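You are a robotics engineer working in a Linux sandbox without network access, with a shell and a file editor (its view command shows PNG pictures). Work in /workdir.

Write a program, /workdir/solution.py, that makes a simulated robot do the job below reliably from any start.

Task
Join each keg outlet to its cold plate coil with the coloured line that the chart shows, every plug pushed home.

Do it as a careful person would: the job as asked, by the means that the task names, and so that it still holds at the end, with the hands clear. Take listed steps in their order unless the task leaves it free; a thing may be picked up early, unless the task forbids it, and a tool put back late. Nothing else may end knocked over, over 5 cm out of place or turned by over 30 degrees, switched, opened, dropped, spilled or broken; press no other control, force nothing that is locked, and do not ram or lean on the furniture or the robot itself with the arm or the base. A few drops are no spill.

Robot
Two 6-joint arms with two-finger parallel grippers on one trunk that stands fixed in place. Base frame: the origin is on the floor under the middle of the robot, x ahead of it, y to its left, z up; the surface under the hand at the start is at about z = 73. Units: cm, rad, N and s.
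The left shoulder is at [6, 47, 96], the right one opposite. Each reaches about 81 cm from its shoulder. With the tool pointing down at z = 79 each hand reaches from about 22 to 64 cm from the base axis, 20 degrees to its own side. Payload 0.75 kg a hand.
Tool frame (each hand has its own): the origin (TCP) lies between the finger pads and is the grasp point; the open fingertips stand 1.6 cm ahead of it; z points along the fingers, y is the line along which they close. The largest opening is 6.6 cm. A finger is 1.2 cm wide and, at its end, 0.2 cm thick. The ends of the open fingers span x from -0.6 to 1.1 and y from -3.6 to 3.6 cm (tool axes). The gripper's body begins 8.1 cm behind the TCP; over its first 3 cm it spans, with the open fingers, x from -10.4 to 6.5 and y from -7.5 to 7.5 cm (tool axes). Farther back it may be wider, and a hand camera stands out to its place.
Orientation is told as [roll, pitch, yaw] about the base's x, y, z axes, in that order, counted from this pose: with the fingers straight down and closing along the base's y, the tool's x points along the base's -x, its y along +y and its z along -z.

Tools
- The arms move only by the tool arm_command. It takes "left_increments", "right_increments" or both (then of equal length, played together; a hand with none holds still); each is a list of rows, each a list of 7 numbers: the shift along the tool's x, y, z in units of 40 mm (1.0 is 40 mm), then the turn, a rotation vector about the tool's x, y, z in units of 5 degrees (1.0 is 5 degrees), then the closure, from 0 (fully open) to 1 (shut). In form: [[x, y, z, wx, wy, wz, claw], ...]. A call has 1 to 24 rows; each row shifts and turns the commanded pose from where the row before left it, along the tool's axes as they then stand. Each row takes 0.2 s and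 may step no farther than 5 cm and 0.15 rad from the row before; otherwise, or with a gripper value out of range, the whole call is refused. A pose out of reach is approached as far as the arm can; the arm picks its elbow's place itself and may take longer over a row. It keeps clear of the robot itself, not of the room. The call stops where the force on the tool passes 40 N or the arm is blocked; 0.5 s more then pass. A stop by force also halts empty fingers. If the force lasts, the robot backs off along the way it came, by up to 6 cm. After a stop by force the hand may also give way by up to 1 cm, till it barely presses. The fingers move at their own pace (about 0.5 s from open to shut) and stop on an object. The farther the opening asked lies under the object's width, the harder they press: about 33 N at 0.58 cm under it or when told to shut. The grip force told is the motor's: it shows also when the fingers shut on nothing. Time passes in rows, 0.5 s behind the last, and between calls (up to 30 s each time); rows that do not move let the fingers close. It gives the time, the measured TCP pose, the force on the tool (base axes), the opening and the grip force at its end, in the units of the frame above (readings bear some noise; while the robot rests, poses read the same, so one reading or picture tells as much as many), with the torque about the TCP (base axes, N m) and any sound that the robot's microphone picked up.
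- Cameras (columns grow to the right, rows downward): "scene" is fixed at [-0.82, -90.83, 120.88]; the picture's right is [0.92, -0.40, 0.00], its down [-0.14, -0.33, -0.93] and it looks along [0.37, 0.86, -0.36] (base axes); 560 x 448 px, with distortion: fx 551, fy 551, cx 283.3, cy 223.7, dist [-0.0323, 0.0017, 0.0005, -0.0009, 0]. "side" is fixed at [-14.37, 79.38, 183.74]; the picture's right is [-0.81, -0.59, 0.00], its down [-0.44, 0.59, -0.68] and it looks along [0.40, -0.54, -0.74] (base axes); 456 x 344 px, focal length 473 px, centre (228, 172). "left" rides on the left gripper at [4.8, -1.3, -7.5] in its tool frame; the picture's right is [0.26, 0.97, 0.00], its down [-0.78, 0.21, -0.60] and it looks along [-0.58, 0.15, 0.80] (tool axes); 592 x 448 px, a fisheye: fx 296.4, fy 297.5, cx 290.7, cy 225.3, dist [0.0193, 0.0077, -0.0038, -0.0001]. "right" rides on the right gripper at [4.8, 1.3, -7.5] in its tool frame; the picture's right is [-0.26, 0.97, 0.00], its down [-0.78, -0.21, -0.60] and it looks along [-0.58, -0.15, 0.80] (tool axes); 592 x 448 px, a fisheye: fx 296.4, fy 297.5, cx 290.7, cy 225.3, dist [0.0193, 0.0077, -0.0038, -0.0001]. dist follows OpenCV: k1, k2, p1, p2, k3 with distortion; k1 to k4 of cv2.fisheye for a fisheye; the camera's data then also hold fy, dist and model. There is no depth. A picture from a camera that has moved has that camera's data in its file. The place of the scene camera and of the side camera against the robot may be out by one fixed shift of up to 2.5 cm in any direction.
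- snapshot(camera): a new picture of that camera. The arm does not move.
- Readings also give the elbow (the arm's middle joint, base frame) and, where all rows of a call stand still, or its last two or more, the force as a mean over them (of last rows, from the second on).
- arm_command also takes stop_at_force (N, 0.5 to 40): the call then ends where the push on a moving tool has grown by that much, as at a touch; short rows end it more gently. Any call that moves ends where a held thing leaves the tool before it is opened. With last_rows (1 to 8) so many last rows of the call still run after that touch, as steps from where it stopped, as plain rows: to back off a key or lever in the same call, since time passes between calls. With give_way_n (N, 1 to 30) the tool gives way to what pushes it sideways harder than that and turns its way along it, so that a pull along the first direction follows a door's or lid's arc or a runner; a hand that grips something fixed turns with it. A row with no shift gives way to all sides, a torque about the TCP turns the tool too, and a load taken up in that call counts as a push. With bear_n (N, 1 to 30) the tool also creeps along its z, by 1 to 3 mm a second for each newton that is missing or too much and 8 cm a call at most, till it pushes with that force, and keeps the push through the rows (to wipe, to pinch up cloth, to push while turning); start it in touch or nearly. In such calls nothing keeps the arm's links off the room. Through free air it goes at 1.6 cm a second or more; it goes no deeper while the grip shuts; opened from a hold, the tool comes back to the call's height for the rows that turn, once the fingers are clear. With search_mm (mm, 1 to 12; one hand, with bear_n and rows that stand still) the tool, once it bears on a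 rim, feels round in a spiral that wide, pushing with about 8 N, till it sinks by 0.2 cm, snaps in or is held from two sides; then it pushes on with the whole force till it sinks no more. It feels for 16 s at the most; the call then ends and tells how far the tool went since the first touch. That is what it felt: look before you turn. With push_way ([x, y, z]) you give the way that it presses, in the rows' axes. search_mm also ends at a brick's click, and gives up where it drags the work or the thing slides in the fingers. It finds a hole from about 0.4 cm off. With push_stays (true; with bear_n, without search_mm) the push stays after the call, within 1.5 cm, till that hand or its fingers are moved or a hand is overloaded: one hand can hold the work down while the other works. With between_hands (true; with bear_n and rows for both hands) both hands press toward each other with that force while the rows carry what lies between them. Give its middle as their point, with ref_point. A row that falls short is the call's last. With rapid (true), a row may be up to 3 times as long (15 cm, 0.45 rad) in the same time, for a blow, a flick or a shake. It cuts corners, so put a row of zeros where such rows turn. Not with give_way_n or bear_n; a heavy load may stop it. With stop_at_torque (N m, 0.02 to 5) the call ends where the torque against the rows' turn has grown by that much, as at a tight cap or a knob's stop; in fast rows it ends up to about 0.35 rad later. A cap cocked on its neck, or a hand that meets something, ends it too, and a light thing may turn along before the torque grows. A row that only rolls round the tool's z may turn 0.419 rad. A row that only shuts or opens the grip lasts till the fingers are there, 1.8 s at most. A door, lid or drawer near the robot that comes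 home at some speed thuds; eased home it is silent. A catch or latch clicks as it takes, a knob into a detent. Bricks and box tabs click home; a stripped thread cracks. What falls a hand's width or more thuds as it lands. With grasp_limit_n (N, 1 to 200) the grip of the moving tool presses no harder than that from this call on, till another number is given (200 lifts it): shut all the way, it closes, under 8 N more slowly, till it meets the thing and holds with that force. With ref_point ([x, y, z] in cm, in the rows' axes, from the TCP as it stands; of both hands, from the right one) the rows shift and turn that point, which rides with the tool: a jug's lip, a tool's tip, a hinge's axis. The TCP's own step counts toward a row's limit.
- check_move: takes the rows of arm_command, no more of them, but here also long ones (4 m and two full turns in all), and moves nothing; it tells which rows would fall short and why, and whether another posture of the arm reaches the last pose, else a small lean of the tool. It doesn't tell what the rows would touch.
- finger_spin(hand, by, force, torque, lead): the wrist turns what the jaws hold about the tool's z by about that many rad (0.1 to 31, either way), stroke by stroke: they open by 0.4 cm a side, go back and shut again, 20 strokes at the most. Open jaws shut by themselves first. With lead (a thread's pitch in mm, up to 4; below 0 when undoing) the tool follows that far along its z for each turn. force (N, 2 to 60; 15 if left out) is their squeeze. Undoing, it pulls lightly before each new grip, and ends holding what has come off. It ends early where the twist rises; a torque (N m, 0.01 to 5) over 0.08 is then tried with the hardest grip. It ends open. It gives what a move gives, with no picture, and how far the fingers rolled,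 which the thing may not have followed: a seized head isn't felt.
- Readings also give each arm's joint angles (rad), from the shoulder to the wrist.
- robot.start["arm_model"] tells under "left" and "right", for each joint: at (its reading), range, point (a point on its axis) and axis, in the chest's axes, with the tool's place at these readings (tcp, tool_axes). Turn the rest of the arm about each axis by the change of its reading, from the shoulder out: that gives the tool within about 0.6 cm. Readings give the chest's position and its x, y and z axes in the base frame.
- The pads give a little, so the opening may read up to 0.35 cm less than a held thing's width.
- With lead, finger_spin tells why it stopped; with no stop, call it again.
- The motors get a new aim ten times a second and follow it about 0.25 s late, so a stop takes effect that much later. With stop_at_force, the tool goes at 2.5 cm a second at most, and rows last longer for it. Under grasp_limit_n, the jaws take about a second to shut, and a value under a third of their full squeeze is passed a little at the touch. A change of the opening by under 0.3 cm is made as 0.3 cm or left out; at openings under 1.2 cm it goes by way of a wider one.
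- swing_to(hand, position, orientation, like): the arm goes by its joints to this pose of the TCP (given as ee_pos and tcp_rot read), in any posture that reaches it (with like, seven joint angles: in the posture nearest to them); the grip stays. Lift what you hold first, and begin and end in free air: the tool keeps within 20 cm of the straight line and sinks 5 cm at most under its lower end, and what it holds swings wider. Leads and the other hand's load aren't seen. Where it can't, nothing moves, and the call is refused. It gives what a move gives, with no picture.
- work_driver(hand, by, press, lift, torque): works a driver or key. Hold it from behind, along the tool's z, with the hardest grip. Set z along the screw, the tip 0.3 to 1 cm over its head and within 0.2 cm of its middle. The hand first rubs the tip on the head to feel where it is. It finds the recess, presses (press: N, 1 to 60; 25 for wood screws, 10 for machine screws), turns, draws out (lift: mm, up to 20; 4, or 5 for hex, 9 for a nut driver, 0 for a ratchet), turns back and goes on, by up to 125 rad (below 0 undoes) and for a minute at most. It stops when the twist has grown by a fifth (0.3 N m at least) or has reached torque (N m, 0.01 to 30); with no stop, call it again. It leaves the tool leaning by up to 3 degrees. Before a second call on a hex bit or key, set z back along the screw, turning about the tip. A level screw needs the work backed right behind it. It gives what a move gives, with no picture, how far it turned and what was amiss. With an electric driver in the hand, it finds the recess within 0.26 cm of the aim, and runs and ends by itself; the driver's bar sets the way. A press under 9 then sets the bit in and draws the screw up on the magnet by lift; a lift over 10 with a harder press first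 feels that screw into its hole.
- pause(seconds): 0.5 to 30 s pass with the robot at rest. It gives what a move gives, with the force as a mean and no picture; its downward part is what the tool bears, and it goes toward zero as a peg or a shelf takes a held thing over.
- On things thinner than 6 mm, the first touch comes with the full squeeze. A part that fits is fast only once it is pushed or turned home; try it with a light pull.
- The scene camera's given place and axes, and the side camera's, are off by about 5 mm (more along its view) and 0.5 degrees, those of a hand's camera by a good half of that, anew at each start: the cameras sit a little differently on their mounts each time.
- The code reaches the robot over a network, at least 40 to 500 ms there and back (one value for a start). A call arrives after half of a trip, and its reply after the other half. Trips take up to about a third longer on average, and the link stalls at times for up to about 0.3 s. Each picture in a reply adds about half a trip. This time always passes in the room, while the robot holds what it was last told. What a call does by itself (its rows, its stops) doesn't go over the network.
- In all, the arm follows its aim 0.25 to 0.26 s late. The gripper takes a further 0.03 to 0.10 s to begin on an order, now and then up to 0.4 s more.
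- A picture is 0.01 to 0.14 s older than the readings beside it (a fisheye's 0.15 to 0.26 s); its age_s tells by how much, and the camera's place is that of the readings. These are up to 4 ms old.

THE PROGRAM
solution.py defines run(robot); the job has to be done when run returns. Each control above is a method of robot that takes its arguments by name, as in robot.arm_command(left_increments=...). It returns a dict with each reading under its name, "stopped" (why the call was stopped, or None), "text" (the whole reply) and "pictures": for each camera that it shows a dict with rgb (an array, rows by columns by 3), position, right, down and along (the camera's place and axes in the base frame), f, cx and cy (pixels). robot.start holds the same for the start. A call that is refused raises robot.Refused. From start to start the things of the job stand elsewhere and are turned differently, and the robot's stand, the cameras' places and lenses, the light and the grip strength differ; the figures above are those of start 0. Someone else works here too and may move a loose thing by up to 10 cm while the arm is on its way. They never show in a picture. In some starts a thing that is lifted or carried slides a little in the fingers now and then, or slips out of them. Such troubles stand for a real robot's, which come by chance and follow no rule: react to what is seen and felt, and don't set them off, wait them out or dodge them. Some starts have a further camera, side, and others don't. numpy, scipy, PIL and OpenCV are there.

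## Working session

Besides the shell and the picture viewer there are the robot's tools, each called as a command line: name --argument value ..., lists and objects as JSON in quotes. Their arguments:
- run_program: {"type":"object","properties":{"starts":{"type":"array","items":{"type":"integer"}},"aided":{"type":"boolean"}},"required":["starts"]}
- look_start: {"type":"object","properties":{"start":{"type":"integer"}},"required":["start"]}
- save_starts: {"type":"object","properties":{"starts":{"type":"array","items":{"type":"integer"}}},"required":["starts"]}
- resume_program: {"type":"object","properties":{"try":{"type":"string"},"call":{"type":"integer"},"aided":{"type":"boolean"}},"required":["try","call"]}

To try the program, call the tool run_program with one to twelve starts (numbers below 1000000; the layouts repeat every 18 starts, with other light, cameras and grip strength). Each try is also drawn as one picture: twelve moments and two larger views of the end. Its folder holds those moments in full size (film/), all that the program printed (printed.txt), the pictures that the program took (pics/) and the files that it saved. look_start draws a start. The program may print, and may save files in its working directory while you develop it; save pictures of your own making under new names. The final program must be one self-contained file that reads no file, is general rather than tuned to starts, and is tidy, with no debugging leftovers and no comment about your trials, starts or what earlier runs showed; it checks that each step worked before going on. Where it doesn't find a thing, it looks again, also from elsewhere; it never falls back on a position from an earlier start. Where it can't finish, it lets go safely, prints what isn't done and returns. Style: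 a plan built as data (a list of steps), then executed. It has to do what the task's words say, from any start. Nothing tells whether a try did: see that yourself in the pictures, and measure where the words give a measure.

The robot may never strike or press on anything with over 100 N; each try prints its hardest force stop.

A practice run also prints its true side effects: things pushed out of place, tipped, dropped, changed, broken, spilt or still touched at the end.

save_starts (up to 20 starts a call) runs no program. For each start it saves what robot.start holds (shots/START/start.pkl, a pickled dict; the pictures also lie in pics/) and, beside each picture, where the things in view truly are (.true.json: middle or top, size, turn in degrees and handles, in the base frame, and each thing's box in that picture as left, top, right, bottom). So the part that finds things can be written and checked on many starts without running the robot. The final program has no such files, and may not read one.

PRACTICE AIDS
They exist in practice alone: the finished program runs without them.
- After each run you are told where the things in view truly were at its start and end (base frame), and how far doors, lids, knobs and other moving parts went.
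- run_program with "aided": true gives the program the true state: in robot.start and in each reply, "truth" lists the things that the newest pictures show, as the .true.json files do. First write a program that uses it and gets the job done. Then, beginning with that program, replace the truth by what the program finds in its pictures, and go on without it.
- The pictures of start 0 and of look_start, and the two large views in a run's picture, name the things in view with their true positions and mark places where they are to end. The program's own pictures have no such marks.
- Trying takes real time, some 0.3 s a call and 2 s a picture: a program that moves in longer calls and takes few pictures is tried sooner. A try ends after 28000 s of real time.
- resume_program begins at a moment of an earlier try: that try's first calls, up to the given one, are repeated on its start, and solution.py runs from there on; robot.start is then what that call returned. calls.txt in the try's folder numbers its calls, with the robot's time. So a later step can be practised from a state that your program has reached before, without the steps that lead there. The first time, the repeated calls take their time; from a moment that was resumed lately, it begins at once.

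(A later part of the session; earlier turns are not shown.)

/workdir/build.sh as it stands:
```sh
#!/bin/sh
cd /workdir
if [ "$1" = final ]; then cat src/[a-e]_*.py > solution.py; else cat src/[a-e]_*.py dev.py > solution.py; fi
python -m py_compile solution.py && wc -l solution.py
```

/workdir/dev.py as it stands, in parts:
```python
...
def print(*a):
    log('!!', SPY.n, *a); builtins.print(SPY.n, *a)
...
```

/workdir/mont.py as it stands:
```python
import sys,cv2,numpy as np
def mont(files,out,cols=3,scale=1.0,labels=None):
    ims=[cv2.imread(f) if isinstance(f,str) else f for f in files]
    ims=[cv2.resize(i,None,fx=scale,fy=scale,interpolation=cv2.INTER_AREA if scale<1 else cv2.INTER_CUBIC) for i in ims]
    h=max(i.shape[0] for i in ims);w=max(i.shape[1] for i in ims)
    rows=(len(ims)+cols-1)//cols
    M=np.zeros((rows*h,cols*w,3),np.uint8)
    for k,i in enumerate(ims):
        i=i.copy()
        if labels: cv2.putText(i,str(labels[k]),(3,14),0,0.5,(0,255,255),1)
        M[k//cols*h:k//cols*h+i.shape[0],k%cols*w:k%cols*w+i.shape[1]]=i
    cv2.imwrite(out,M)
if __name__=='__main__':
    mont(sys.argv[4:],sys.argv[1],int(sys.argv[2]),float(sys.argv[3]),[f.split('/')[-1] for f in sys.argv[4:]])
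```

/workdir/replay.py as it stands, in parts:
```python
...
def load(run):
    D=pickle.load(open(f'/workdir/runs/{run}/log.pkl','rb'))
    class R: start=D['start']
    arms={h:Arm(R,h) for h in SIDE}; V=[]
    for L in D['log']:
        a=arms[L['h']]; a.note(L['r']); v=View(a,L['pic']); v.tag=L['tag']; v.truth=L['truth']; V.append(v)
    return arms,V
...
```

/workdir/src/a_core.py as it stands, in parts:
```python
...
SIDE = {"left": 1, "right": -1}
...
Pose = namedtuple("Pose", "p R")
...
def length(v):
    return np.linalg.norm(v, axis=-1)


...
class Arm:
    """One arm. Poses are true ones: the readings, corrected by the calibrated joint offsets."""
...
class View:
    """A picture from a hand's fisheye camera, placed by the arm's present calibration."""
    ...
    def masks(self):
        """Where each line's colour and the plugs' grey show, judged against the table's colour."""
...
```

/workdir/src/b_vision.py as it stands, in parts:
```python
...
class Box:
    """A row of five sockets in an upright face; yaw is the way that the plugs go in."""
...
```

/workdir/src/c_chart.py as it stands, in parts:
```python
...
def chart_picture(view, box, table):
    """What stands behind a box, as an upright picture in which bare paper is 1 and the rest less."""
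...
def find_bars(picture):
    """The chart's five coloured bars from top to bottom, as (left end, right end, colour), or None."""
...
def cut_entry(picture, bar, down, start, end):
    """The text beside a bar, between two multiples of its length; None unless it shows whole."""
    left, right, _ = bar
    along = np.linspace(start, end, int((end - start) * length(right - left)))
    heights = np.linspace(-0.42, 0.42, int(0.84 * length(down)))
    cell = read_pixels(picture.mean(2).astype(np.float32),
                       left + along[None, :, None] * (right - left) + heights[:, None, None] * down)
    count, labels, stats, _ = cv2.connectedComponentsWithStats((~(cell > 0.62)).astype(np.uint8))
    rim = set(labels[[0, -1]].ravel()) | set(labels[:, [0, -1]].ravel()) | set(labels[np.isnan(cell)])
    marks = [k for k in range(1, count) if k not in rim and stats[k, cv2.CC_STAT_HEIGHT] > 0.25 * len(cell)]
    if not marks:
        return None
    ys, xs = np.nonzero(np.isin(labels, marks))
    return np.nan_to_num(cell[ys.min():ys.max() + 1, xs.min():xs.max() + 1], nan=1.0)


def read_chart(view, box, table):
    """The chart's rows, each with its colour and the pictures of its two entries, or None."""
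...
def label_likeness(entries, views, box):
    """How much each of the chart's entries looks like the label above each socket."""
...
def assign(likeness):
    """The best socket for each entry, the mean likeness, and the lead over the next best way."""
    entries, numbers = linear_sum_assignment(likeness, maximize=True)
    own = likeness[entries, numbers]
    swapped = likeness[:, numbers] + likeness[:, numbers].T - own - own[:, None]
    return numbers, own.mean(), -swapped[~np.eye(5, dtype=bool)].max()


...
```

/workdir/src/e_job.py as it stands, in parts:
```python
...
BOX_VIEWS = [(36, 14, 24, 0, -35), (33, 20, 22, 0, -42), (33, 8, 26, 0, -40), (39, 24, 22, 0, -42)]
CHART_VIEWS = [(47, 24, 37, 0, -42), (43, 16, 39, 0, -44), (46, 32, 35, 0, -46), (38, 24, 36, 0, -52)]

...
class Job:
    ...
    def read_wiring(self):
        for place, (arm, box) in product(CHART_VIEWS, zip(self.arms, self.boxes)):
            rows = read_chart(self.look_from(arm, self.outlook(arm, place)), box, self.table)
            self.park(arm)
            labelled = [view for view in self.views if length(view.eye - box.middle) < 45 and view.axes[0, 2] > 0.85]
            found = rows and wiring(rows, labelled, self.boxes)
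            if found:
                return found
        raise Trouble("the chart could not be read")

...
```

```bash
cd /workdir && sed -n 200,245p src/e_job.py; cat replay.py; ls runs/014_start0 runs/014_start0/pics; cut -c1-260 runs/014_start0/log.txt | tail -60
```

```text
            if (self.clearance(pose, approach, opening) > 0.45 and arm.reaches(pose)
                    and arm.reaches(shifted(pose, HOVER * approach))):
                return Grasp(cost, arm, pose, approach, opening, plug, radius == CORD_RADIUS, direct)
        return None

    def choose(self, steps):
        """The step to work on now and its grasp: the plan's order, unless a plug is in another's way."""
        self.views = self.overview(self.arms)
        plugs = self.loose_plugs(self.views)
        for place, arm in product(MORE_TABLE_VIEWS, self.arms):
            if self.plug_for(steps[0], plugs) is not None:
                break
            self.views.append(self.look_from(arm, self.outlook(arm, place)))
            self.park(arm)
            plugs = self.loose_plugs(self.views)
        colours = list(dict.fromkeys(step.colour for step in steps))
        best = (np.inf, steps[0], None)
        for step in steps:
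            delay = 4.5 * np.sqrt(colours.index(step.colour))
            plug = self.plug_for(step, plugs)
            if delay < best[0] and (plug is not None or step is steps[0]):
                grasp = self.best_grasp(step, plug, self.views, self.arms)
                if grasp and grasp.cost + delay < best[0]:
                    best = (grasp.cost + delay, step, grasp)
        return best[1:]

    # ---- picking up and laying down

    def aim_grasp(self, step, grasp):
        """Hover over a grasp and settle it from close by, following the plug if it has been moved."""
        arm = grasp.arm
        for _ in range(4):
            arm.opening = 4.5
            self.travel(arm, shifted(grasp.pose, HOVER * grasp.approach))
            view = arm.look()
            plug = grasp.plug
            if plug is not None:
                seen = [p for p in find_plugs(view, self.table, self.boxes, [step.colour])
                        if same(p, plug, 14) and not self.is_seated(p)]
                if not seen and not grasp.on_cord:
                    raise Trouble("the plug is not where it was seen")
                plug = seen[0] if seen else Plug(plug.colour, plug.centre, plug.axis, plug.score, view)
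            former, grasp = grasp, self.best_grasp(step, plug, [view], [arm])
            if grasp is None or grasp.cost > former.cost + 5:
                raise Trouble("there is no room for the fingers")
            if length(grasp.pose.p - former.pose.p) < 2.5 and length(turn_vector(grasp.pose.R @ former.pose.R.T)) < 0.4:
import pickle,sys,time,glob
from mont import mont
import numpy as np
np.set_printoptions(precision=2, suppress=True, linewidth=170)
exec(''.join(open(f).read() for f in sorted(glob.glob('/workdir/src/[a-d]_*.py'))))
def load(run):
    D=pickle.load(open(f'/workdir/runs/{run}/log.pkl','rb'))
    class R: start=D['start']
    arms={h:Arm(R,h) for h in SIDE}; V=[]
    for L in D['log']:
        a=arms[L['h']]; a.note(L['r']); v=View(a,L['pic']); v.tag=L['tag']; v.truth=L['truth']; V.append(v)
    return arms,V
def true_plug(v,p):
    return min((np.array(t['centre']) for t in v.truth if t['name']==p.colour+' line plug'),key=lambda t:length(t-p.centre),default=np.zeros(3))
runs/014_start0:
calls.txt
film
film.png
log.txt
pics
printed.txt
solution.py
views.pkl

runs/014_start0/pics:
000_left.json
000_left.png
000_right.json
000_right.png
000_scene.json
000_scene.png
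000_side.json
000_side.png
005_left.json
005_left.png
007_left.json
007_left.png
010_left.json
010_left.png
012_left.json
012_left.png
015_right.json
015_right.png
017_right.json
017_right.png
020_right.json
020_right.png
022_right.json
022_right.png
025_left.json
025_left.png
028_right.json
028_right.png
032_left.json
032_left.png
036_right.json
036_right.png
039_left.json
039_left.png
043_right.json
043_right.png
047_left.json
047_left.png
050_right.json
050_right.png
    1 2.2 [] l [30.08, 24.97, 105.89] F [ 1.5 -1.5  0.4] w 6.61 [] 
    2 4.2 [] r [29.97, -24.79, 105.79] F [1.  1.7 0.8] w 6.61 [] 
    3 6.3 [] l [35.72, 14.31, 97.33] F [-1.1  1.7 -0.3] w 6.61 [] 
    5 8.2 [] l [42.59, 10.34, 91.1] F [-1.2  1.7  0.2] w 6.61 [] 
    7 13.3 [] l [38.23, 20.52, 102.25] F [ 2.2 -1.6  0.5] w 6.61 [] 
    9 17.4 [] l [29.95, 25.18, 106.36] F [ 1.5 -1.5  0.9] w 6.61 [] 
    11 19.7 [] r [35.91, -14.55, 97.41] F [-1.3 -1.9 -0.2] w 6.61 [] 
    13 21.6 [] r [42.87, -17.97, 90.56] F [ 0.4 -0.4  0.6] w 6.61 [] 
    15 26.7 [] r [37.96, -20.9, 102.03] F [ 1.7  1.2 -0.3] w 6.61 [] 
    17 30.8 [] r [29.89, -25.13, 106.32] F [1.7 1.6 0.7] w 6.61 [] 
> 18 calibrate () -> (73.04, 0.10)
> 18 calibrate () -> (73.24, 0.11)
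    19 37.6 [] l [46.47, 24.74, 110.2] F [-1.7  1.3 -1. ] w 6.61 [] 
    21 40.0 [] l [31.14, 26.01, 106.14] F [ 1.6 -1.7  0.6] w 6.61 [] 
    22 42.2 [] r [46.68, -22.61, 110.59] F [-1.7 -1.3 -0.5] w 6.61 [] 
    24 44.6 [] r [30.82, -23.94, 106.14] F [ 1.2  2.  -0. ] w 6.61 [] 
    25 46.8 [] l [42.77, 17.1, 112.66] F [-1.1  1.5 -0.9] w 6.61 [] 
    27 49.2 [] l [30.64, 25.52, 105.96] F [ 1.6 -1.9  0.2] w 6.61 [] 
    28 51.4 [] r [42.47, -15.24, 112.56] F [-1.1 -2.1 -1. ] w 6.61 [] 
    30 53.8 [] r [30.62, -23.58, 106.34] F [1.2 1.5 0.6] w 6.61 [] 
    31 56.0 [] l [45.67, 33.04, 108.73] F [0.2 0.  1.3] w 6.61 [] 
    33 58.4 [] l [30.34, 26.18, 105.68] F [-1.3  1.5 -0.9] w 6.61 [] 
    34 60.5 [] r [45.94, -31.01, 108.97] F [0.3 0.3 0.8] w 6.61 [] 
    36 62.9 [] r [30.52, -24.48, 106.01] F [-1.5 -1.6 -0.9] w 6.61 [] 
    37 65.1 [] l [38.49, 24.51, 109.8] F [ 1.1 -1.1  1.1] w 6.61 [] 
    39 67.7 [] l [29.99, 26.03, 106.13] F [-1.3  1.3 -1.2] w 6.61 [] 
    40 70.0 [] r [38.11, -22.51, 109.53] F [1.  1.7 0.7] w 6.61 [] 
    42 72.6 [] r [29.93, -24.34, 106.57] F [-1.1 -1.1 -1.6] w 6.61 [] 
Traceback (most recent call last):
  File "solution.py", line 1385, in run
    try: _run(SPY)
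         ~~~~^^^^^
  File "solution.py", line 1320, in run
    job.make_plan()
    ~~~~~~~~~~~~~^^
  File "solution.py", line 977, in make_plan
    ends = self.read_wiring()
  File "solution.py", line 973, in read_wiring
    raise Trouble("the chart could not be read")
<run_path>.Trouble: the chart could not be read

boxes [(array([53.59,  8.7 , 77.62]), np.float64(-0.7243690128793607), np.float64(4.989088198586274)), (array([ 53.17, -20.16,  77.66]), np.float64(-0.7131832022905228), np.float64(4.981142887163384))] 73.24357066402834 [array([-0.01, -0.07, -0.1 ,  2.43, -1.5
```

```bash
cd /workdir && cat >> replay.py <<'EOF'
def load2(run):
    D=pickle.load(open(f'/workdir/runs/{run}/views.pkl','rb'))
    class R: start=D['start']
    arms={h:Arm(R,h,[]) for h in SIDE}; V=[]
    last={}
    for L in D['views']: last[L['h']]=L
    for h,L in last.items(): arms[h].offsets=L['offsets']; arms[h].mount_error=L['mount_error']
    for L in D['views']:
        a=arms[L['h']]; a.reading=Pose(*L['reading']); a.angles=L['angles']; a.width=L['width']
        pic=dict(L['pic']); pic['rgb']=cv2.imdecode(pic['rgb'],1)
        v=View(a,pic); v.n=L['n']; v.ctx=L['ctx']; v.truth=L['truth']; V.append(v)
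    return arms,V,[Box(*b) for b in D['boxes']],D['table']
def save(name,img): cv2.imwrite('/workdir/v/'+name,np.clip(np.nan_to_num(img),0,255).astype(np.uint8)[...,::-1] if img.ndim==3 else np.clip(np.nan_to_num(img),0,255).astype(np.uint8))
EOF
sed -i 's/arms={h:Arm(R,h) for/arms={h:Arm(R,h,[]) for/' replay.py
cat > t12.py <<'EOF'
from replay import *
arms,V,boxes,table=load2('014_start0')
print([v.n for v in V])
ims=[]
for v in V[8:]:
    box=boxes[0 if v.arm.hand=='left' else 1]
    p=chart_picture(v,box,table); b=find_bars(p)
    rows=read_chart(v,box,table)
    print(v.n,v.arm.hand,b is not None, rows is not None)
    if v.arm.hand=='left': ims.append(np.nan_to_num(p)*255)
    if rows:
        lab=[w for w in V[:8] if length(w.eye-box.middle)<45 and w.axes[0,2]>0.85]
        print([(w.n,round(w.axes[0,2],2)) for w in V[:8]],[w.n for w in lab])
save('a.png',np.vstack([np.hstack(ims[:2]),np.hstack(ims[2:])]))
EOF
python t12.py; python mont.py v/b.png 2 1 runs/014_start0/pics/025_left.png runs/014_start0/pics/032_left.png runs/014_start0/pics/039_left.png runs/014_start0/pics/047_left.png
```

```text
[4, 6, 8, 10, 12, 14, 16, 18, 20, 23, 26, 29, 32, 35, 38, 41]
20 left True False
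23 right True False
26 left True False
29 right True False
32 left True False
35 right False False
38 left True False
41 right True False
```

View /workdir/v/a.png

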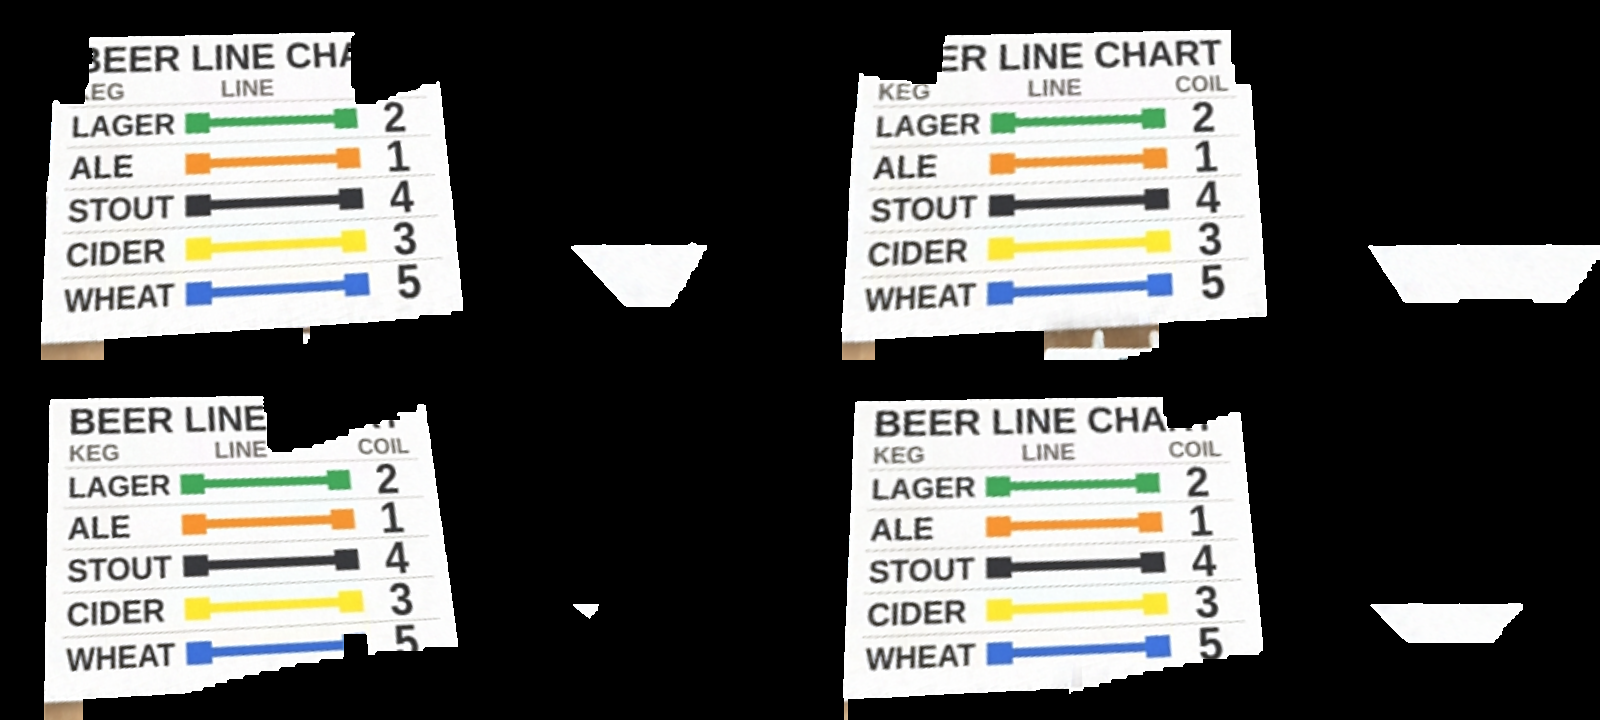

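View /workdir/v/b.png

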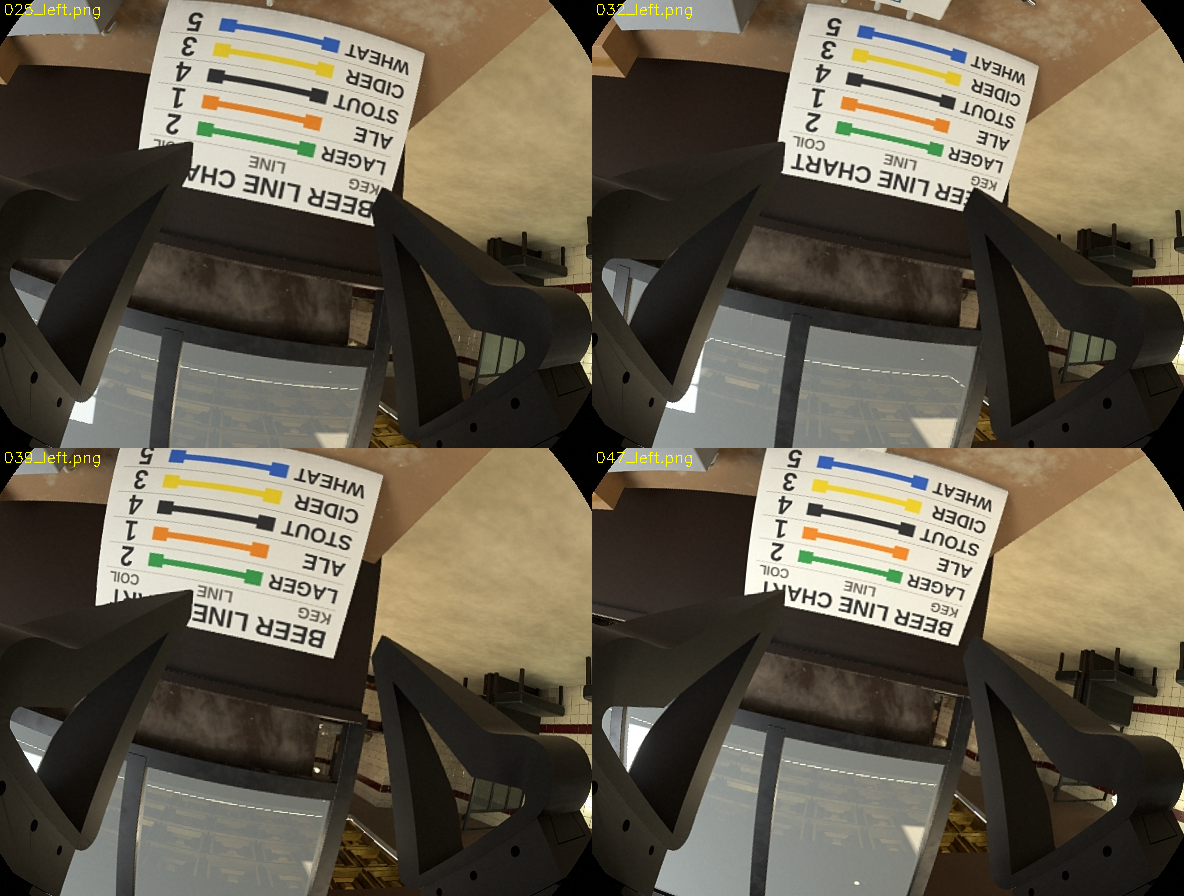

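```bash
cd /workdir && python - <<'EOF'
s=open('src/c_chart.py').read()
s=s.replace("heights = np.linspace(-0.42, 0.42, int(0.84 * length(down)))","heights = np.linspace(-0.65, 0.65, int(1.3 * length(down)))")
s=s.replace("stats[k, cv2.CC_STAT_HEIGHT] > 0.25 * len(cell)]","stats[k, cv2.CC_STAT_HEIGHT] > 0.2 * len(cell)]")
open('src/c_chart.py','w').write(s)
EOF
cat > t12.py <<'EOF'
from replay import *
arms,V,boxes,table=load2('014_start0')
ims=[]
for v in V[8:]:
    box=boxes[0 if v.arm.hand=='left' else 1]
    rows=read_chart(v,box,table)
    print(v.n,v.arm.hand, rows is not None)
    if rows:
        lab=[w for w in V[:8] if length(w.eye-box.middle)<45 and w.axes[0,2]>0.85]
        print([(w.n,round(w.axes[0,2],2)) for w in V[:8]],[w.n for w in lab],[(r.colour,r.keg.shape,r.coil.shape) for r in rows])
        lab=[V[0],V[1],V[4],V[5]]
        t=time.time()
        for order in (boxes,boxes[::-1]):
            print([assign(label_likeness([row[c] for row in rows],lab,b)) for c,b in zip((1,2),order)])
        print(time.time()-t)
EOF
python t12.py
```

```text
20 left True
[(4, np.float64(0.92)), (6, np.float64(0.95)), (8, np.float64(-0.15)), (10, np.float64(0.73)), (12, np.float64(0.93)), (14, np.float64(0.96)), (16, np.float64(-0.15)), (18, np.float64(0.72))] [4, 6, 12, 14] [('green', (20, 100), (29, 20)), ('orange', (22, 62), (30, 21)), ('black', (23, 105), (31, 23)), ('yellow', (24, 97), (32, 21)), ('blue', (23, 108), (33, 21))]
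[(array([0, 1, 2, 3, 4]), np.float64(0.8366425603628158), np.float64(0.33537331223487854)), (array([1, 0, 3, 2, 4]), np.float64(0.950288188457489), np.float64(0.3975788652896881))]
[(array([1, 3, 4, 0, 2]), np.float64(0.3526813372969627), np.float64(0.005945309996604919)), (array([1, 0, 4, 3, 2]), np.float64(0.7154527127742767), np.float64(0.05418366193771362))]
3.6011698246002197
23 right False
26 left True
[(4, np.float64(0.92)), (6, np.float64(0.95)), (8, np.float64(-0.15)), (10, np.float64(0.73)), (12, np.float64(0.93)), (14, np.float64(0.96)), (16, np.float64(-0.15)), (18, np.float64(0.72))] [4, 6, 12, 14] [('green', (21, 102), (29, 20)), ('orange', (22, 63), (30, 21)), ('black', (23, 105), (31, 24)), ('yellow', (24, 97), (32, 21)), ('blue', (24, 109), (33, 22))]
[(array([0, 1, 2, 3, 4]), np.float64(0.8475836634635925), np.float64(0.3873724192380905)), (array([1, 0, 3, 2, 4]), np.float64(0.9475950390100479), np.float64(0.39949122071266174))]
[(array([4, 3, 1, 0, 2]), np.float64(0.36769201159477233), np.float64(0.002248235046863556)), (array([1, 0, 4, 3, 2]), np.float64(0.718201357126236), np.float64(0.06420375406742096))]
3.673987627029419
29 right False
32 left False
35 right False
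38 left False
41 right False
```

```bash
cd /workdir && python - <<'EOF'
s=open('src/e_job.py').read()
s=s.replace("CHART_VIEWS = [(47, 24, 37, 0, -42), (43, 16, 39, 0, -44), (46, 32, 35, 0, -46), (38, 24, 36, 0, -52)]",
"CHART_VIEWS = [(43, 21, 39, 0, -43), (42, 16, 39, 0, -39), (44, 30, 37, 0, -41), (36, 24, 39, 0, -47)]")
s=s.replace("labelled = [view for view in self.views if length(view.eye - box.middle) < 45 and view.axes[0, 2] > 0.85]",
"labelled = [view for view in self.views if view.axes[:, 2] @ box.inward > 0.85]")
open('src/e_job.py','w').write(s)
EOF
./build.sh
```

```text
1391 solution.py
```

run_program --starts '[0]' --aided true

```text
start 0: the program ran to its end; ended at 1526 s after 817 calls; force stops 0; side effects: none; picture: runs/015_start0/film.png
truly, at the start (base frame, cm): green beer line middle [34.9, -8.5, 73.4]; green line plug middle [40.8, 21.1, 73.8], turned -23.0 degrees; green line plug middle [34.3, -38.8, 73.8], turned 180.0 degrees; orange beer line middle [30.6, 2.2, 73.5]; orange line plug middle [34.3, 32.3, 73.8], turned 178.0 degrees; orange line plug middle [22.9, -27.1, 73.8], turned -21.0 degrees; black beer line middle [48.7, 3.4, 73.4]; black line plug middle [54.9, 33.1, 73.8], turned 173.0 degrees; black line plug middle [44.2, -26.5, 73.8], turned 174.0 degrees; yellow beer line middle [29.8, -6.3, 73.4]; yellow line plug middle [29.8, 24.0, 73.9], turned -158.0 degrees; yellow line plug middle [31.9, -36.5, 73.9], turned -27.0 degrees; blue beer line middle [51.0, -13.6, 73.5]; blue line plug middle [45.0, 15.5, 73.8], turned -143.0 degrees; blue line plug middle [51.2, -43.9, 73.8], turned -1.0 degrees; line chart middle [77.6, 24.3, 86.3], turned -86.0 degrees
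truly, at the end (base frame, cm): green beer line middle [38.7, 1.9, 75.3]; green line plug middle [52.4, 19.5, 77.5], turned 70.0 degrees; green line plug middle [52.4, -14.5, 77.5], turned -92.0 degrees; orange beer line middle [32.3, -3.0, 74.5]; orange line plug middle [52.4, 14.5, 77.4], turned 84.0 degrees; orange line plug middle [23.2, -31.1, 73.8], turned -11.0 degrees; black beer line middle [39.2, -7.0, 75.2]; black line plug middle [52.4, 9.5, 77.5], turned -92.0 degrees; black line plug middle [52.4, -24.5, 77.5], turned -92.0 degrees; yellow beer line middle [32.3, -10.3, 74.7]; yellow line plug middle [52.3, 4.5, 77.5], turned 90.0 degrees; yellow line plug middle [32.4, -36.7, 73.8], turned 23.0 degrees; blue beer line middle [41.0, -16.9, 73.6]; blue line plug middle [35.7, 11.6, 73.8], turned 169.0 degrees; blue line plug middle [54.6, -43.8, 73.9], turned 21.0 degrees
from the left: there is no room for the fingers
182 the blue line in coil 5 from the left: there is no room for the fingers
193 the blue line in coil 5 from the left: there is no room for the fingers
204 the blue line in coil 5 from the left: there is no room for the fingers
215 the blue line in coil 5 from the left: there is no room for the fingers
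226 the blue line in coil 5 from the left: there is no room for the fingers
237 the blue line in coil 5 from the left: there is no room for the fingers
248 the blue line in coil 5 from the left: there is no room for the fingers
259 the blue line in coil 5 from the left: there is no room for the fingers
406 the orange line in coil 1 from the left: something lies under the fingers
484 the yellow line in coil 3 from the left: there is no room for the fingers
495 the yellow line in coil 3 from the left: there is no room for the fingers
506 the yellow line in coil 3 from the left: there is no room for the fingers
517 the yellow line in coil 3 from the left: there is no room for the fingers
528 the yellow line in coil 3 from the left: there is no room for the fingers
539 the yellow line in coil 3 from the left: there is no room for the fingers
550 the yellow line in coil 3 from the left: there is no room for the fingers
561 the yellow line in coil 3 from the left: there is no room for the fingers
577 the orange line in coil 1 from the left: something lies under the fingers
591 the yellow line in coil 3 from the left: there is no room for the fingers
607 the orange line in coil 1 from the left: something lies under the fingers
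626 the orange line in coil 1 from the left: something lies under the fingers
645 the orange line in coil 1 from the left: something lies under the fingers
664 the orange line in coil 1 from the left: something lies under the fingers
683 the orange line in coil 1 from the left: something lies under the fingers
702 the orange line in coil 1 from the left: something lies under the fingers
721 the orange line in coil 1 from the left: something lies under the fingers
735 the black line in keg outlet 3 from the left: there is no room for the fingers
772 the black line in keg outlet 3 from the left: the plug is not where it was seen
817 Not done: the blue line in keg outlet 5 from the left.
817 Not done: the blue line in coil 5 from the left.
817 Not done: the orange line in coil 1 from the left.
817 Not done: the yellow line in coil 3 from the left.
done 6 tries [4, 1, 9, 9, 1, 1, 1, 9, 1, 9] cpu 80
```

View /workdir/runs/015_start0/film.png

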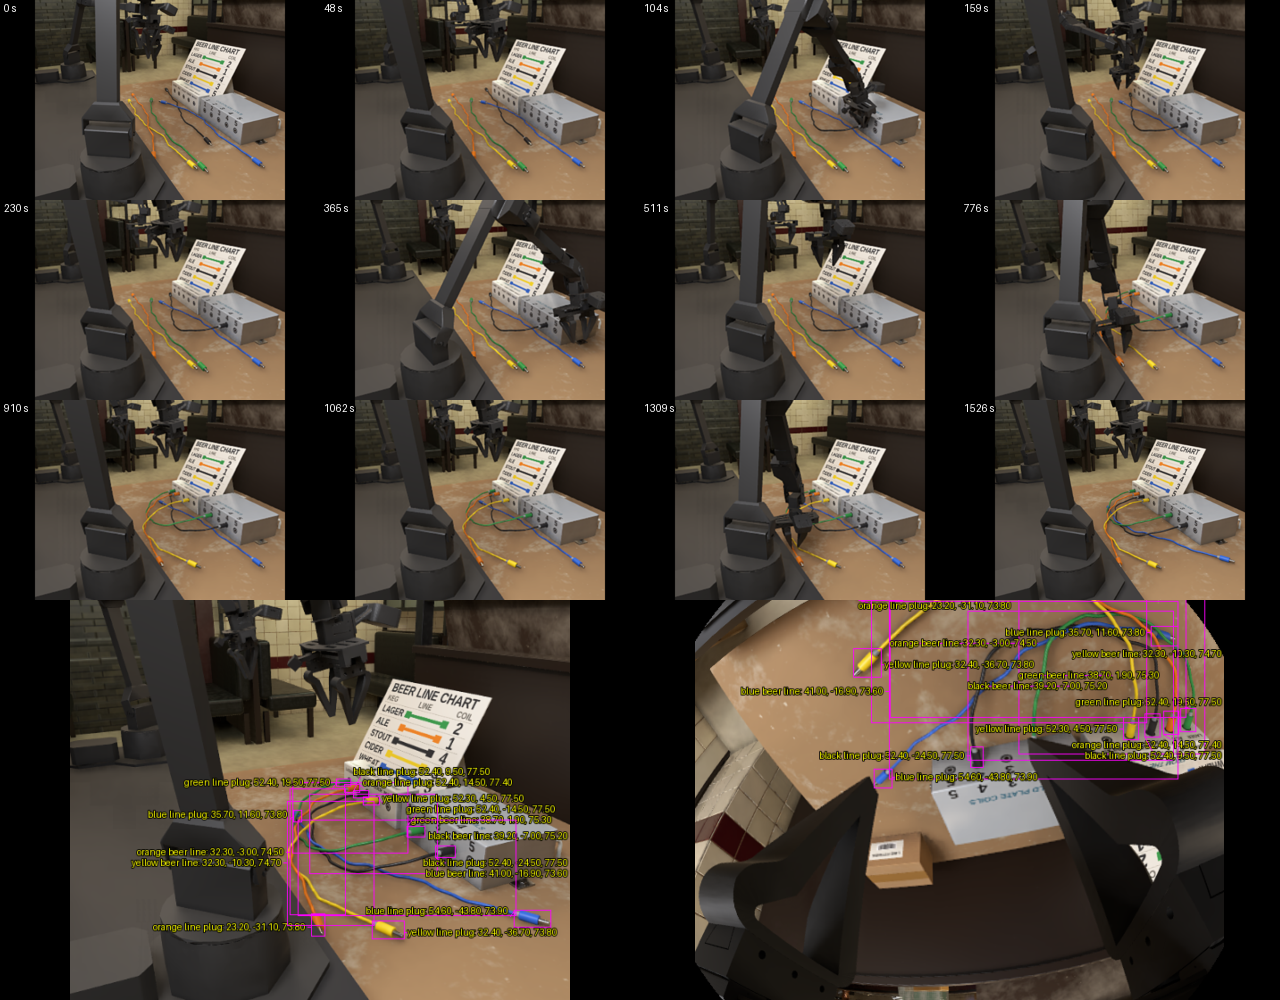

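```bash
cd /workdir && grep -v "^    " runs/015_start0/log.txt | grep -v loose_plugs | cut -c1-230 | head -90
```

```text
> 18 calibrate () -> (73.02, 0.11)
> 18 calibrate () -> (73.18, 0.10)
> 21 assign () -> ([0 1 2 3 4], 0.85, 0.37)
> 21 assign () -> ([1 0 3 2 4], 0.95, 0.39)
> 21 assign () -> ([4 2 3 0 1], 0.36, 0.00)
> 21 assign () -> ([1 0 4 3 2], 0.71, 0.03)
> 29 choose () -> (<black R3>, G(cost 0.0 right [ 43.94 -26.22  74.89] z[-0.03 -0.31 -0.95] open 3.0 cord False direct True black[ 43.85 -27.06  73.98] ax[-0.1  -0.99 -0.  ] 0.95))
> 31 aim_grasp (<black R3>) -> G(cost 0.0 right [ 43.94 -26.29  74.89] z[-0.04 -0.31 -0.95] open 3.0 cord False direct True black[ 43.83 -27.18  73.82] ax[-0.12 -0.99 -0.02] 0.71)
> 35 touch_down () -> 0.01
> 37 pick () -> black[-0.49 -0.    1.31] ax[-0.95 -0.    0.32] 0.00
> 40 find_held (view40) -> (black[ 46.5  -25.32  77.69] ax[ 1.   -0.02  0.01] 0.00, 0.69)
> 40 sight (<black R3>) -> (black[-0.5   0.07  1.04] ax[-0.95 -0.01  0.31] 0.00, None)
> 42 find_held (view42) -> (black[ 48.57 -25.05  77.6 ] ax[ 1.   -0.02  0.  ] 0.00, 0.69)
> 42 sight (<black R3>) -> (black[-0.5   0.07  1.04] ax[-0.95 -0.01  0.31] 0.00, None)
> 44 line_up (<black R3>) -> (black[-0.5   0.07  1.04] ax[-0.95 -0.01  0.31] 0.00, [ 53.13 -25.21  77.58], 0)
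> 49 enter (<black R3>) -> [-2.28 -1.11  0.38]
> 58 ease () -> None
> 58 push_home (<black R3>) -> True
> 61 let_go () -> None
> 70 choose () -> (<blue R4>, G(cost 0.0 left [44.36 14.24 74.89] z[-0.04  0.31 -0.95] open 3.0 cord False direct True blue[44.24 15.08 73.98] ax[-0.14  0.99  0.  ] 0.81))
!! 72 the blue line in keg outlet 5 from the left: there is no room for the fingers
> 72 recover () -> None
> 81 choose () -> (<blue R4>, G(cost 0.0 left [44.36 14.23 74.89] z[-0.04  0.31 -0.95] open 3.0 cord False direct True blue[44.24 15.07 73.98] ax[-0.14  0.99  0.  ] 0.84))
!! 83 the blue line in keg outlet 5 from the left: there is no room for the fingers
> 83 recover () -> None
> 92 choose () -> (<blue R4>, G(cost 0.0 left [44.35 14.23 74.89] z[-0.04  0.31 -0.95] open 3.0 cord False direct True blue[44.24 15.07 73.98] ax[-0.14  0.99  0.  ] 0.89))
!! 94 the blue line in keg outlet 5 from the left: there is no room for the fingers
> 94 recover () -> None
> 103 choose () -> (<blue R4>, G(cost 0.0 left [44.33 14.22 74.89] z[-0.05  0.31 -0.95] open 3.0 cord False direct True blue[44.2  15.06 73.98] ax[-0.16  0.99  0.  ] 0.88))
!! 105 the blue line in keg outlet 5 from the left: there is no room for the fingers
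> 105 recover () -> None
> 114 choose () -> (<blue R4>, G(cost 0.0 left [44.34 14.21 74.89] z[-0.04  0.31 -0.95] open 3.0 cord False direct True blue[44.22 15.05 73.98] ax[-0.14  0.99  0.  ] 0.86))
!! 116 the blue line in keg outlet 5 from the left: there is no room for the fingers
> 116 recover () -> None
> 125 choose () -> (<blue R4>, G(cost 0.0 left [44.31 14.15 74.89] z[-0.04  0.31 -0.95] open 3.0 cord False direct True blue[44.2  14.99 73.98] ax[-0.13  0.99  0.  ] 0.87))
!! 127 the blue line in keg outlet 5 from the left: there is no room for the fingers
> 127 recover () -> None
> 136 choose () -> (<blue R4>, G(cost 0.0 left [44.39 14.2  74.89] z[-0.04  0.31 -0.95] open 3.0 cord False direct True blue[44.28 15.04 73.98] ax[-0.13  0.99  0.  ] 0.88))
!! 138 the blue line in keg outlet 5 from the left: there is no room for the fingers
> 138 recover () -> None
> 147 choose () -> (<blue R4>, G(cost 0.0 left [44.34 14.15 74.89] z[-0.04  0.31 -0.95] open 3.0 cord False direct True blue[44.22 14.99 73.98] ax[-0.14  0.99  0.  ] 0.87))
!! 149 the blue line in keg outlet 5 from the left: there is no room for the fingers
> 149 recover () -> None
> 158 choose () -> (<blue R4>, G(cost 0.0 left [44.38 14.2  74.89] z[-0.04  0.31 -0.95] open 3.0 cord False direct True blue[44.26 15.04 73.98] ax[-0.13  0.99  0.  ] 0.87))
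!! 160 the blue line in keg outlet 5 from the left: there is no room for the fingers
> 160 recover () -> None
> 169 choose () -> (<blue R4>, G(cost 0.0 right [ 50.51 -43.77  74.89] z[-0.01 -0.31 -0.95] open 3.0 cord False direct True blue[ 50.48 -44.61  73.98] ax[-0.04 -1.   -0.  ] 0.79))
!! 171 the blue line in coil 5 from the left: there is no room for the fingers
> 171 recover () -> None
> 180 choose () -> (<blue R4>, G(cost 0.0 right [ 50.53 -43.72  74.89] z[-0.01 -0.31 -0.95] open 3.0 cord False direct True blue[ 50.51 -44.57  73.98] ax[-0.03 -1.   -0.  ] 0.78))
!! 182 the blue line in coil 5 from the left: there is no room for the fingers
> 182 recover () -> None
> 191 choose () -> (<blue R4>, G(cost 0.0 right [ 50.61 -43.7   74.89] z[-0.01 -0.31 -0.95] open 3.0 cord False direct True blue[ 50.59 -44.55  73.98] ax[-0.02 -1.   -0.  ] 0.77))
!! 193 the blue line in coil 5 from the left: there is no room for the fingers
> 193 recover () -> None
> 202 choose () -> (<blue R4>, G(cost 0.0 right [ 50.52 -43.74  74.89] z[-0.01 -0.31 -0.95] open 3.0 cord False direct True blue[ 50.49 -44.58  73.98] ax[-0.04 -1.   -0.  ] 0.81))
!! 204 the blue line in coil 5 from the left: there is no room for the fingers
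> 204 recover () -> None
> 213 choose () -> (<blue R4>, G(cost 0.0 right [ 50.58 -43.79  74.89] z[-0.01 -0.31 -0.95] open 3.0 cord False direct True blue[ 50.55 -44.63  73.98] ax[-0.04 -1.   -0.  ] 0.80))
!! 215 the blue line in coil 5 from the left: there is no room for the fingers
> 215 recover () -> None
> 224 choose () -> (<blue R4>, G(cost 0.0 right [ 50.58 -43.73  74.89] z[-0.01 -0.31 -0.95] open 3.0 cord False direct True blue[ 50.56 -44.58  73.98] ax[-0.03 -1.   -0.  ] 0.82))
!! 226 the blue line in coil 5 from the left: there is no room for the fingers
> 226 recover () -> None
> 235 choose () -> (<blue R4>, G(cost 0.0 right [ 50.59 -43.72  74.89] z[-0.01 -0.31 -0.95] open 3.0 cord False direct True blue[ 50.56 -44.57  73.98] ax[-0.03 -1.   -0.  ] 0.76))
!! 237 the blue line in coil 5 from the left: there is no room for the fingers
> 237 recover () -> None
> 246 choose () -> (<blue R4>, G(cost 0.0 right [ 50.59 -43.81  74.89] z[-0.01 -0.31 -0.95] open 3.0 cord False direct True blue[ 50.56 -44.65  73.98] ax[-0.04 -1.   -0.  ] 0.79))
!! 248 the blue line in coil 5 from the left: there is no room for the fingers
> 248 recover () -> None
> 257 choose () -> (<blue R4>, G(cost 0.0 right [ 50.58 -43.73  74.89] z[-0.01 -0.31 -0.95] open 3.0 cord False direct True blue[ 50.56 -44.57  73.98] ax[-0.03 -1.   -0.  ] 0.79))
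!! 259 the blue line in coil 5 from the left: there is no room for the fingers
> 259 recover () -> None
> 268 choose () -> (<green L0>, G(cost 0.0 left [40.72 19.63 74.89] z[ 0.13  0.28 -0.95] open 3.0 cord False direct True green[41.08 20.39 73.97] ax[ 0.43  0.9  -0.  ] 0.92))
> 270 aim_grasp (<green L0>) -> G(cost 0.0 left [40.72 19.63 74.89] z[ 0.13  0.28 -0.95] open 3.0 cord False direct True green[41.08 20.43 73.87] ax[ 0.41  0.91 -0.02] 0.93)
> 274 touch_down () -> -0.10
> 276 pick () -> green[-0.4  -0.    1.11] ax[-0.94 -0.    0.33] 0.00
> 279 find_held (view279) -> (green[47.08 19.   77.44] ax[ 1.   -0.01  0.02] 0.00, 0.81)
> 279 sight (<green L0>) -> (green[-0.42 -0.01  0.99] ax[-0.95  0.01  0.31] 0.00, None)
> 281 find_held (view281) -> (green[49.13 18.61 77.48] ax[ 1. -0.  0.] 0.00, 0.81)
> 281 sight (<green L0>) -> (green[-0.42 -0.01  0.99] ax[-0.95  0.01  0.31] 0.00, None)
> 283 line_up (<green L0>) -> (green[-0.42 -0.01  0.99] ax[-0.95  0.01  0.31] 0.00, [53.72 18.66 77.58], 0)
> 291 ease () -> None
> 292 enter (<green L0>) -> [-2.26  1.47  0.53]
> 300 ease () -> None
> 300 push_home (<green L0>) -> True
> 303 let_go () -> None
> 312 choose () -> (<green R1>, G(cost 0.2 right [ 33.55 -29.96  74.89] z[ 0.04 -0.31 -0.95] open 3.0 cord False direct True green[ 33.65 -30.8   73.97] ax[ 0.12 -0.99 -0.  ] 0.81))
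> 314 aim_grasp (<green R1>) -> G(cost 0.0 right [ 33.5  -30.27  74.89] z[ 0.03 -0.31 -0.95] open 3.0 cord False direct True green[ 33.6  -31.15  73.89] ax[ 0.11 -0.99  0.02] 0.77)
> 318 touch_down () -> -0.01
```

```bash
cd /workdir && cat > t13.py <<'EOF'
from replay import *
arms,V,boxes,table=load2('015_start0')
W={v.n:v for v in V}
def maskimg(v):
    C=dict(green=(0,200,0),orange=(255,128,0),black=(0,0,0),yellow=(255,255,0),blue=(0,0,255),grey=(255,255,255))
    im=np.full(v.rgb.shape,128.)
    for k,c in C.items(): im[v.masks[k]>0.5]=c
    return im
save('a.png',np.vstack([np.hstack([W[n].rgb,maskimg(W[n])]) for n in (72,171,484)]))
save('b.png',np.vstack([np.hstack([W[n].rgb for n in ns]) for ns in ((40,42),(279,281))]))
EOF
python t13.py; awk '$1>=38 && $1<=61' runs/015_start0/log.txt | grep "^    " | cut -c1-220;  awk '$1>=396 && $1<=410' runs/015_start0/log.txt | grep "^    " | cut -c1-220
```

```text
    38 80.8 ['line_up'] r [44.21, -23.38, 80.39] F [0.4 0.6 0.7] w 1.46 [('black', [45.3, -24.1, 79.3], 92)] 
    39 82.4 ['line_up'] r [45.76, -24.04, 78.58] F [-1.6 -1.1  0.5] w 1.46 [('black', [46.8, -24.8, 77.5], 91)] 
    41 84.2 ['line_up'] r [47.85, -23.77, 78.5] F [-1.9 -1.4  0.6] w 1.46 [('black', [48.8, -24.5, 77.4], 91)] 
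    43 85.8 ['line_up'] r [48.68, -23.88, 78.48] F [-2.2 -1.2  0.2] w 1.46 [('black', [49.6, -24.5, 77.4], 90)] 
    44 87.1 ['line_up'] r [49.32, -23.78, 78.47] F [-2.3 -1.1  0.4] w 1.46 [('black', [50.2, -24.4, 77.4], 90)] 
    45 88.5 ['enter'] r [49.68, -23.91, 78.44] F [-2.  -1.4  0.3] w 1.46 [('black', [50.6, -24.6, 77.4], 90)] 
    46 89.9 ['enter'] r [49.89, -23.99, 78.46] F [-1.8 -0.8  0.6] w 1.46 [('black', [50.8, -24.6, 77.4], 91)] 
    47 91.3 ['enter'] r [50.18, -23.85, 78.54] F [-3.1 -1.5  0.9] w 1.46 [('black', [51.1, -24.5, 77.5], 91)] 
    48 92.7 ['enter'] r [50.38, -23.84, 78.53] F [-7.5 -3.3  5.1] w 1.46 [('black', [51.3, -24.5, 77.5], 90)] 
    49 93.8 ['enter'] r [50.48, -23.82, 78.36] F [-9.7 -3.   6. ] w 1.46 [('black', [51.4, -24.5, 77.3], 93)] 
    50 95.6 ['push_home'] r [50.84, -23.89, 78.51] F [-6.7 -0.5 -3.7] w 1.46 [('black', [51.7, -24.5, 77.4], 92)] 
    51 97.4 ['push_home'] r [51.03, -23.93, 78.52] F [-12.7  -0.2  -1.5] w 1.46 [('black', [51.9, -24.5, 77.4], 92)] 
    52 98.9 ['push_home'] r [51.06, -23.98, 78.49] F [-19.   -1.5   1.5] w 1.46 [('black', [51.9, -24.5, 77.4], 92)] 
    53 100.5 ['push_home'] r [51.46, -24.0, 78.63] F [-14.2   2.2  -4.3] w 1.46 [('black', [52.4, -24.6, 77.5], 90)] ['heard: snap']
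    54 101.9 ['push_home'] r [51.48, -23.99, 78.62] F [-17.2   0.6  -1.1] w 1.46 [('black', [52.4, -24.6, 77.5], 90)] 
    55 104.2 ['ease'] r [51.49, -23.89, 78.63] F [-5.1 -1.2  4.8] w 1.43 [('black', [52.4, -24.5, 77.5], 90)] 
    56 105.4 ['ease'] r [51.49, -23.88, 78.64] F [-1.5  0.2  3.2] w 1.43 [('black', [52.4, -24.5, 77.5], 90)] 
    57 106.6 ['ease'] r [51.48, -23.87, 78.66] F [ 1.6 -0.  -3.2] w 1.43 [('black', [52.4, -24.5, 77.5], 90)] 
    58 107.8 ['ease'] r [51.49, -23.87, 78.65] F [ 0.7 -0.1  0. ] w 1.43 [('black', [52.4, -24.5, 77.5], 90)] 
    59 109.1 ['let_go'] r [51.44, -23.95, 78.6] F [-1.  -0.8  0.7] w 2.83 [('black', [52.4, -24.5, 77.5], 90)] 
    60 110.3 ['let_go'] r [51.11, -24.08, 79.99] F [ 2.   1.7 -1.2] w 2.83 [('black', [52.4, -24.5, 77.5], 90)] 
    61 111.7 ['let_go'] r [50.32, -23.97, 85.77] F [ 3.   1.7 -1.1] w 2.83 [] 
    396 761.7 ['choose'] r [38.03, -20.23, 103.16] F [-1.6 -1.4 -0.6] w 6.61 [] 
    398 766.0 ['choose'] r [30.56, -23.98, 106.08] F [1.7 1.2 0.8] w 6.61 [] 
    400 771.2 ['aim_grasp'] r [23.92, -28.9, 82.07] F [0.1 0.3 1.2] w 4.51 [] 
    402 773.9 ['touch_down'] r [23.56, -29.26, 77.53] F [0.2 1.4 1. ] w 3.0 [] 
    403 774.7 ['touch_down'] r [23.56, -29.26, 77.48] F [-0.2  0.4  1.3] w 3.0 [] ["right hand out of reach, approached as far as the arm can: row 1 (row 1: the arm would meet the robot's body; short by 0.4 cm and 0.0 ra
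    404 775.5 ['touch_down'] r [23.54, -29.27, 77.42] F [0.3 0.6 1.7] w 3.0 [] ["right hand out of reach, approached as far as the arm can: row 1 (row 1: the arm would meet the robot's body; short by 0.9 cm and 0.0 rad)"
    405 776.2 ['touch_down'] r [23.54, -29.28, 77.41] F [ 0.1 -0.5  1.3] w 3.0 [] ["right hand out of reach, approached as far as the arm can: row 1 (row 1: the arm would meet the robot's body; short by 0.3 cm and 0.0 ra
    406 777.6 ['touch_down'] r [23.52, -29.29, 77.4] F [ 0.1 -0.8  1.1] w 3.0 [] ["right hand out of reach, approached as far as the arm can: row 4 (row 4: the arm would meet the robot's body; short by 0.3 cm and 0.0 rad
    407 779.0 ['let_go'] r [23.46, -29.39, 77.3] F [-0.1 -0.6  0.6] w 4.2 [] 
    408 780.2 ['let_go'] r [23.23, -29.55, 79.21] F [ 0.1 -0.1 -2.1] w 4.2 [] 
    409 781.5 ['let_go'] r [23.48, -28.33, 84.42] F [ 0.2  0.3 -1.2] w 4.2 [] 
    410 784.3 [] r [38.05, -20.05, 103.47] F [-1.5 -1.6 -0.5] w 4.2 [] 
```

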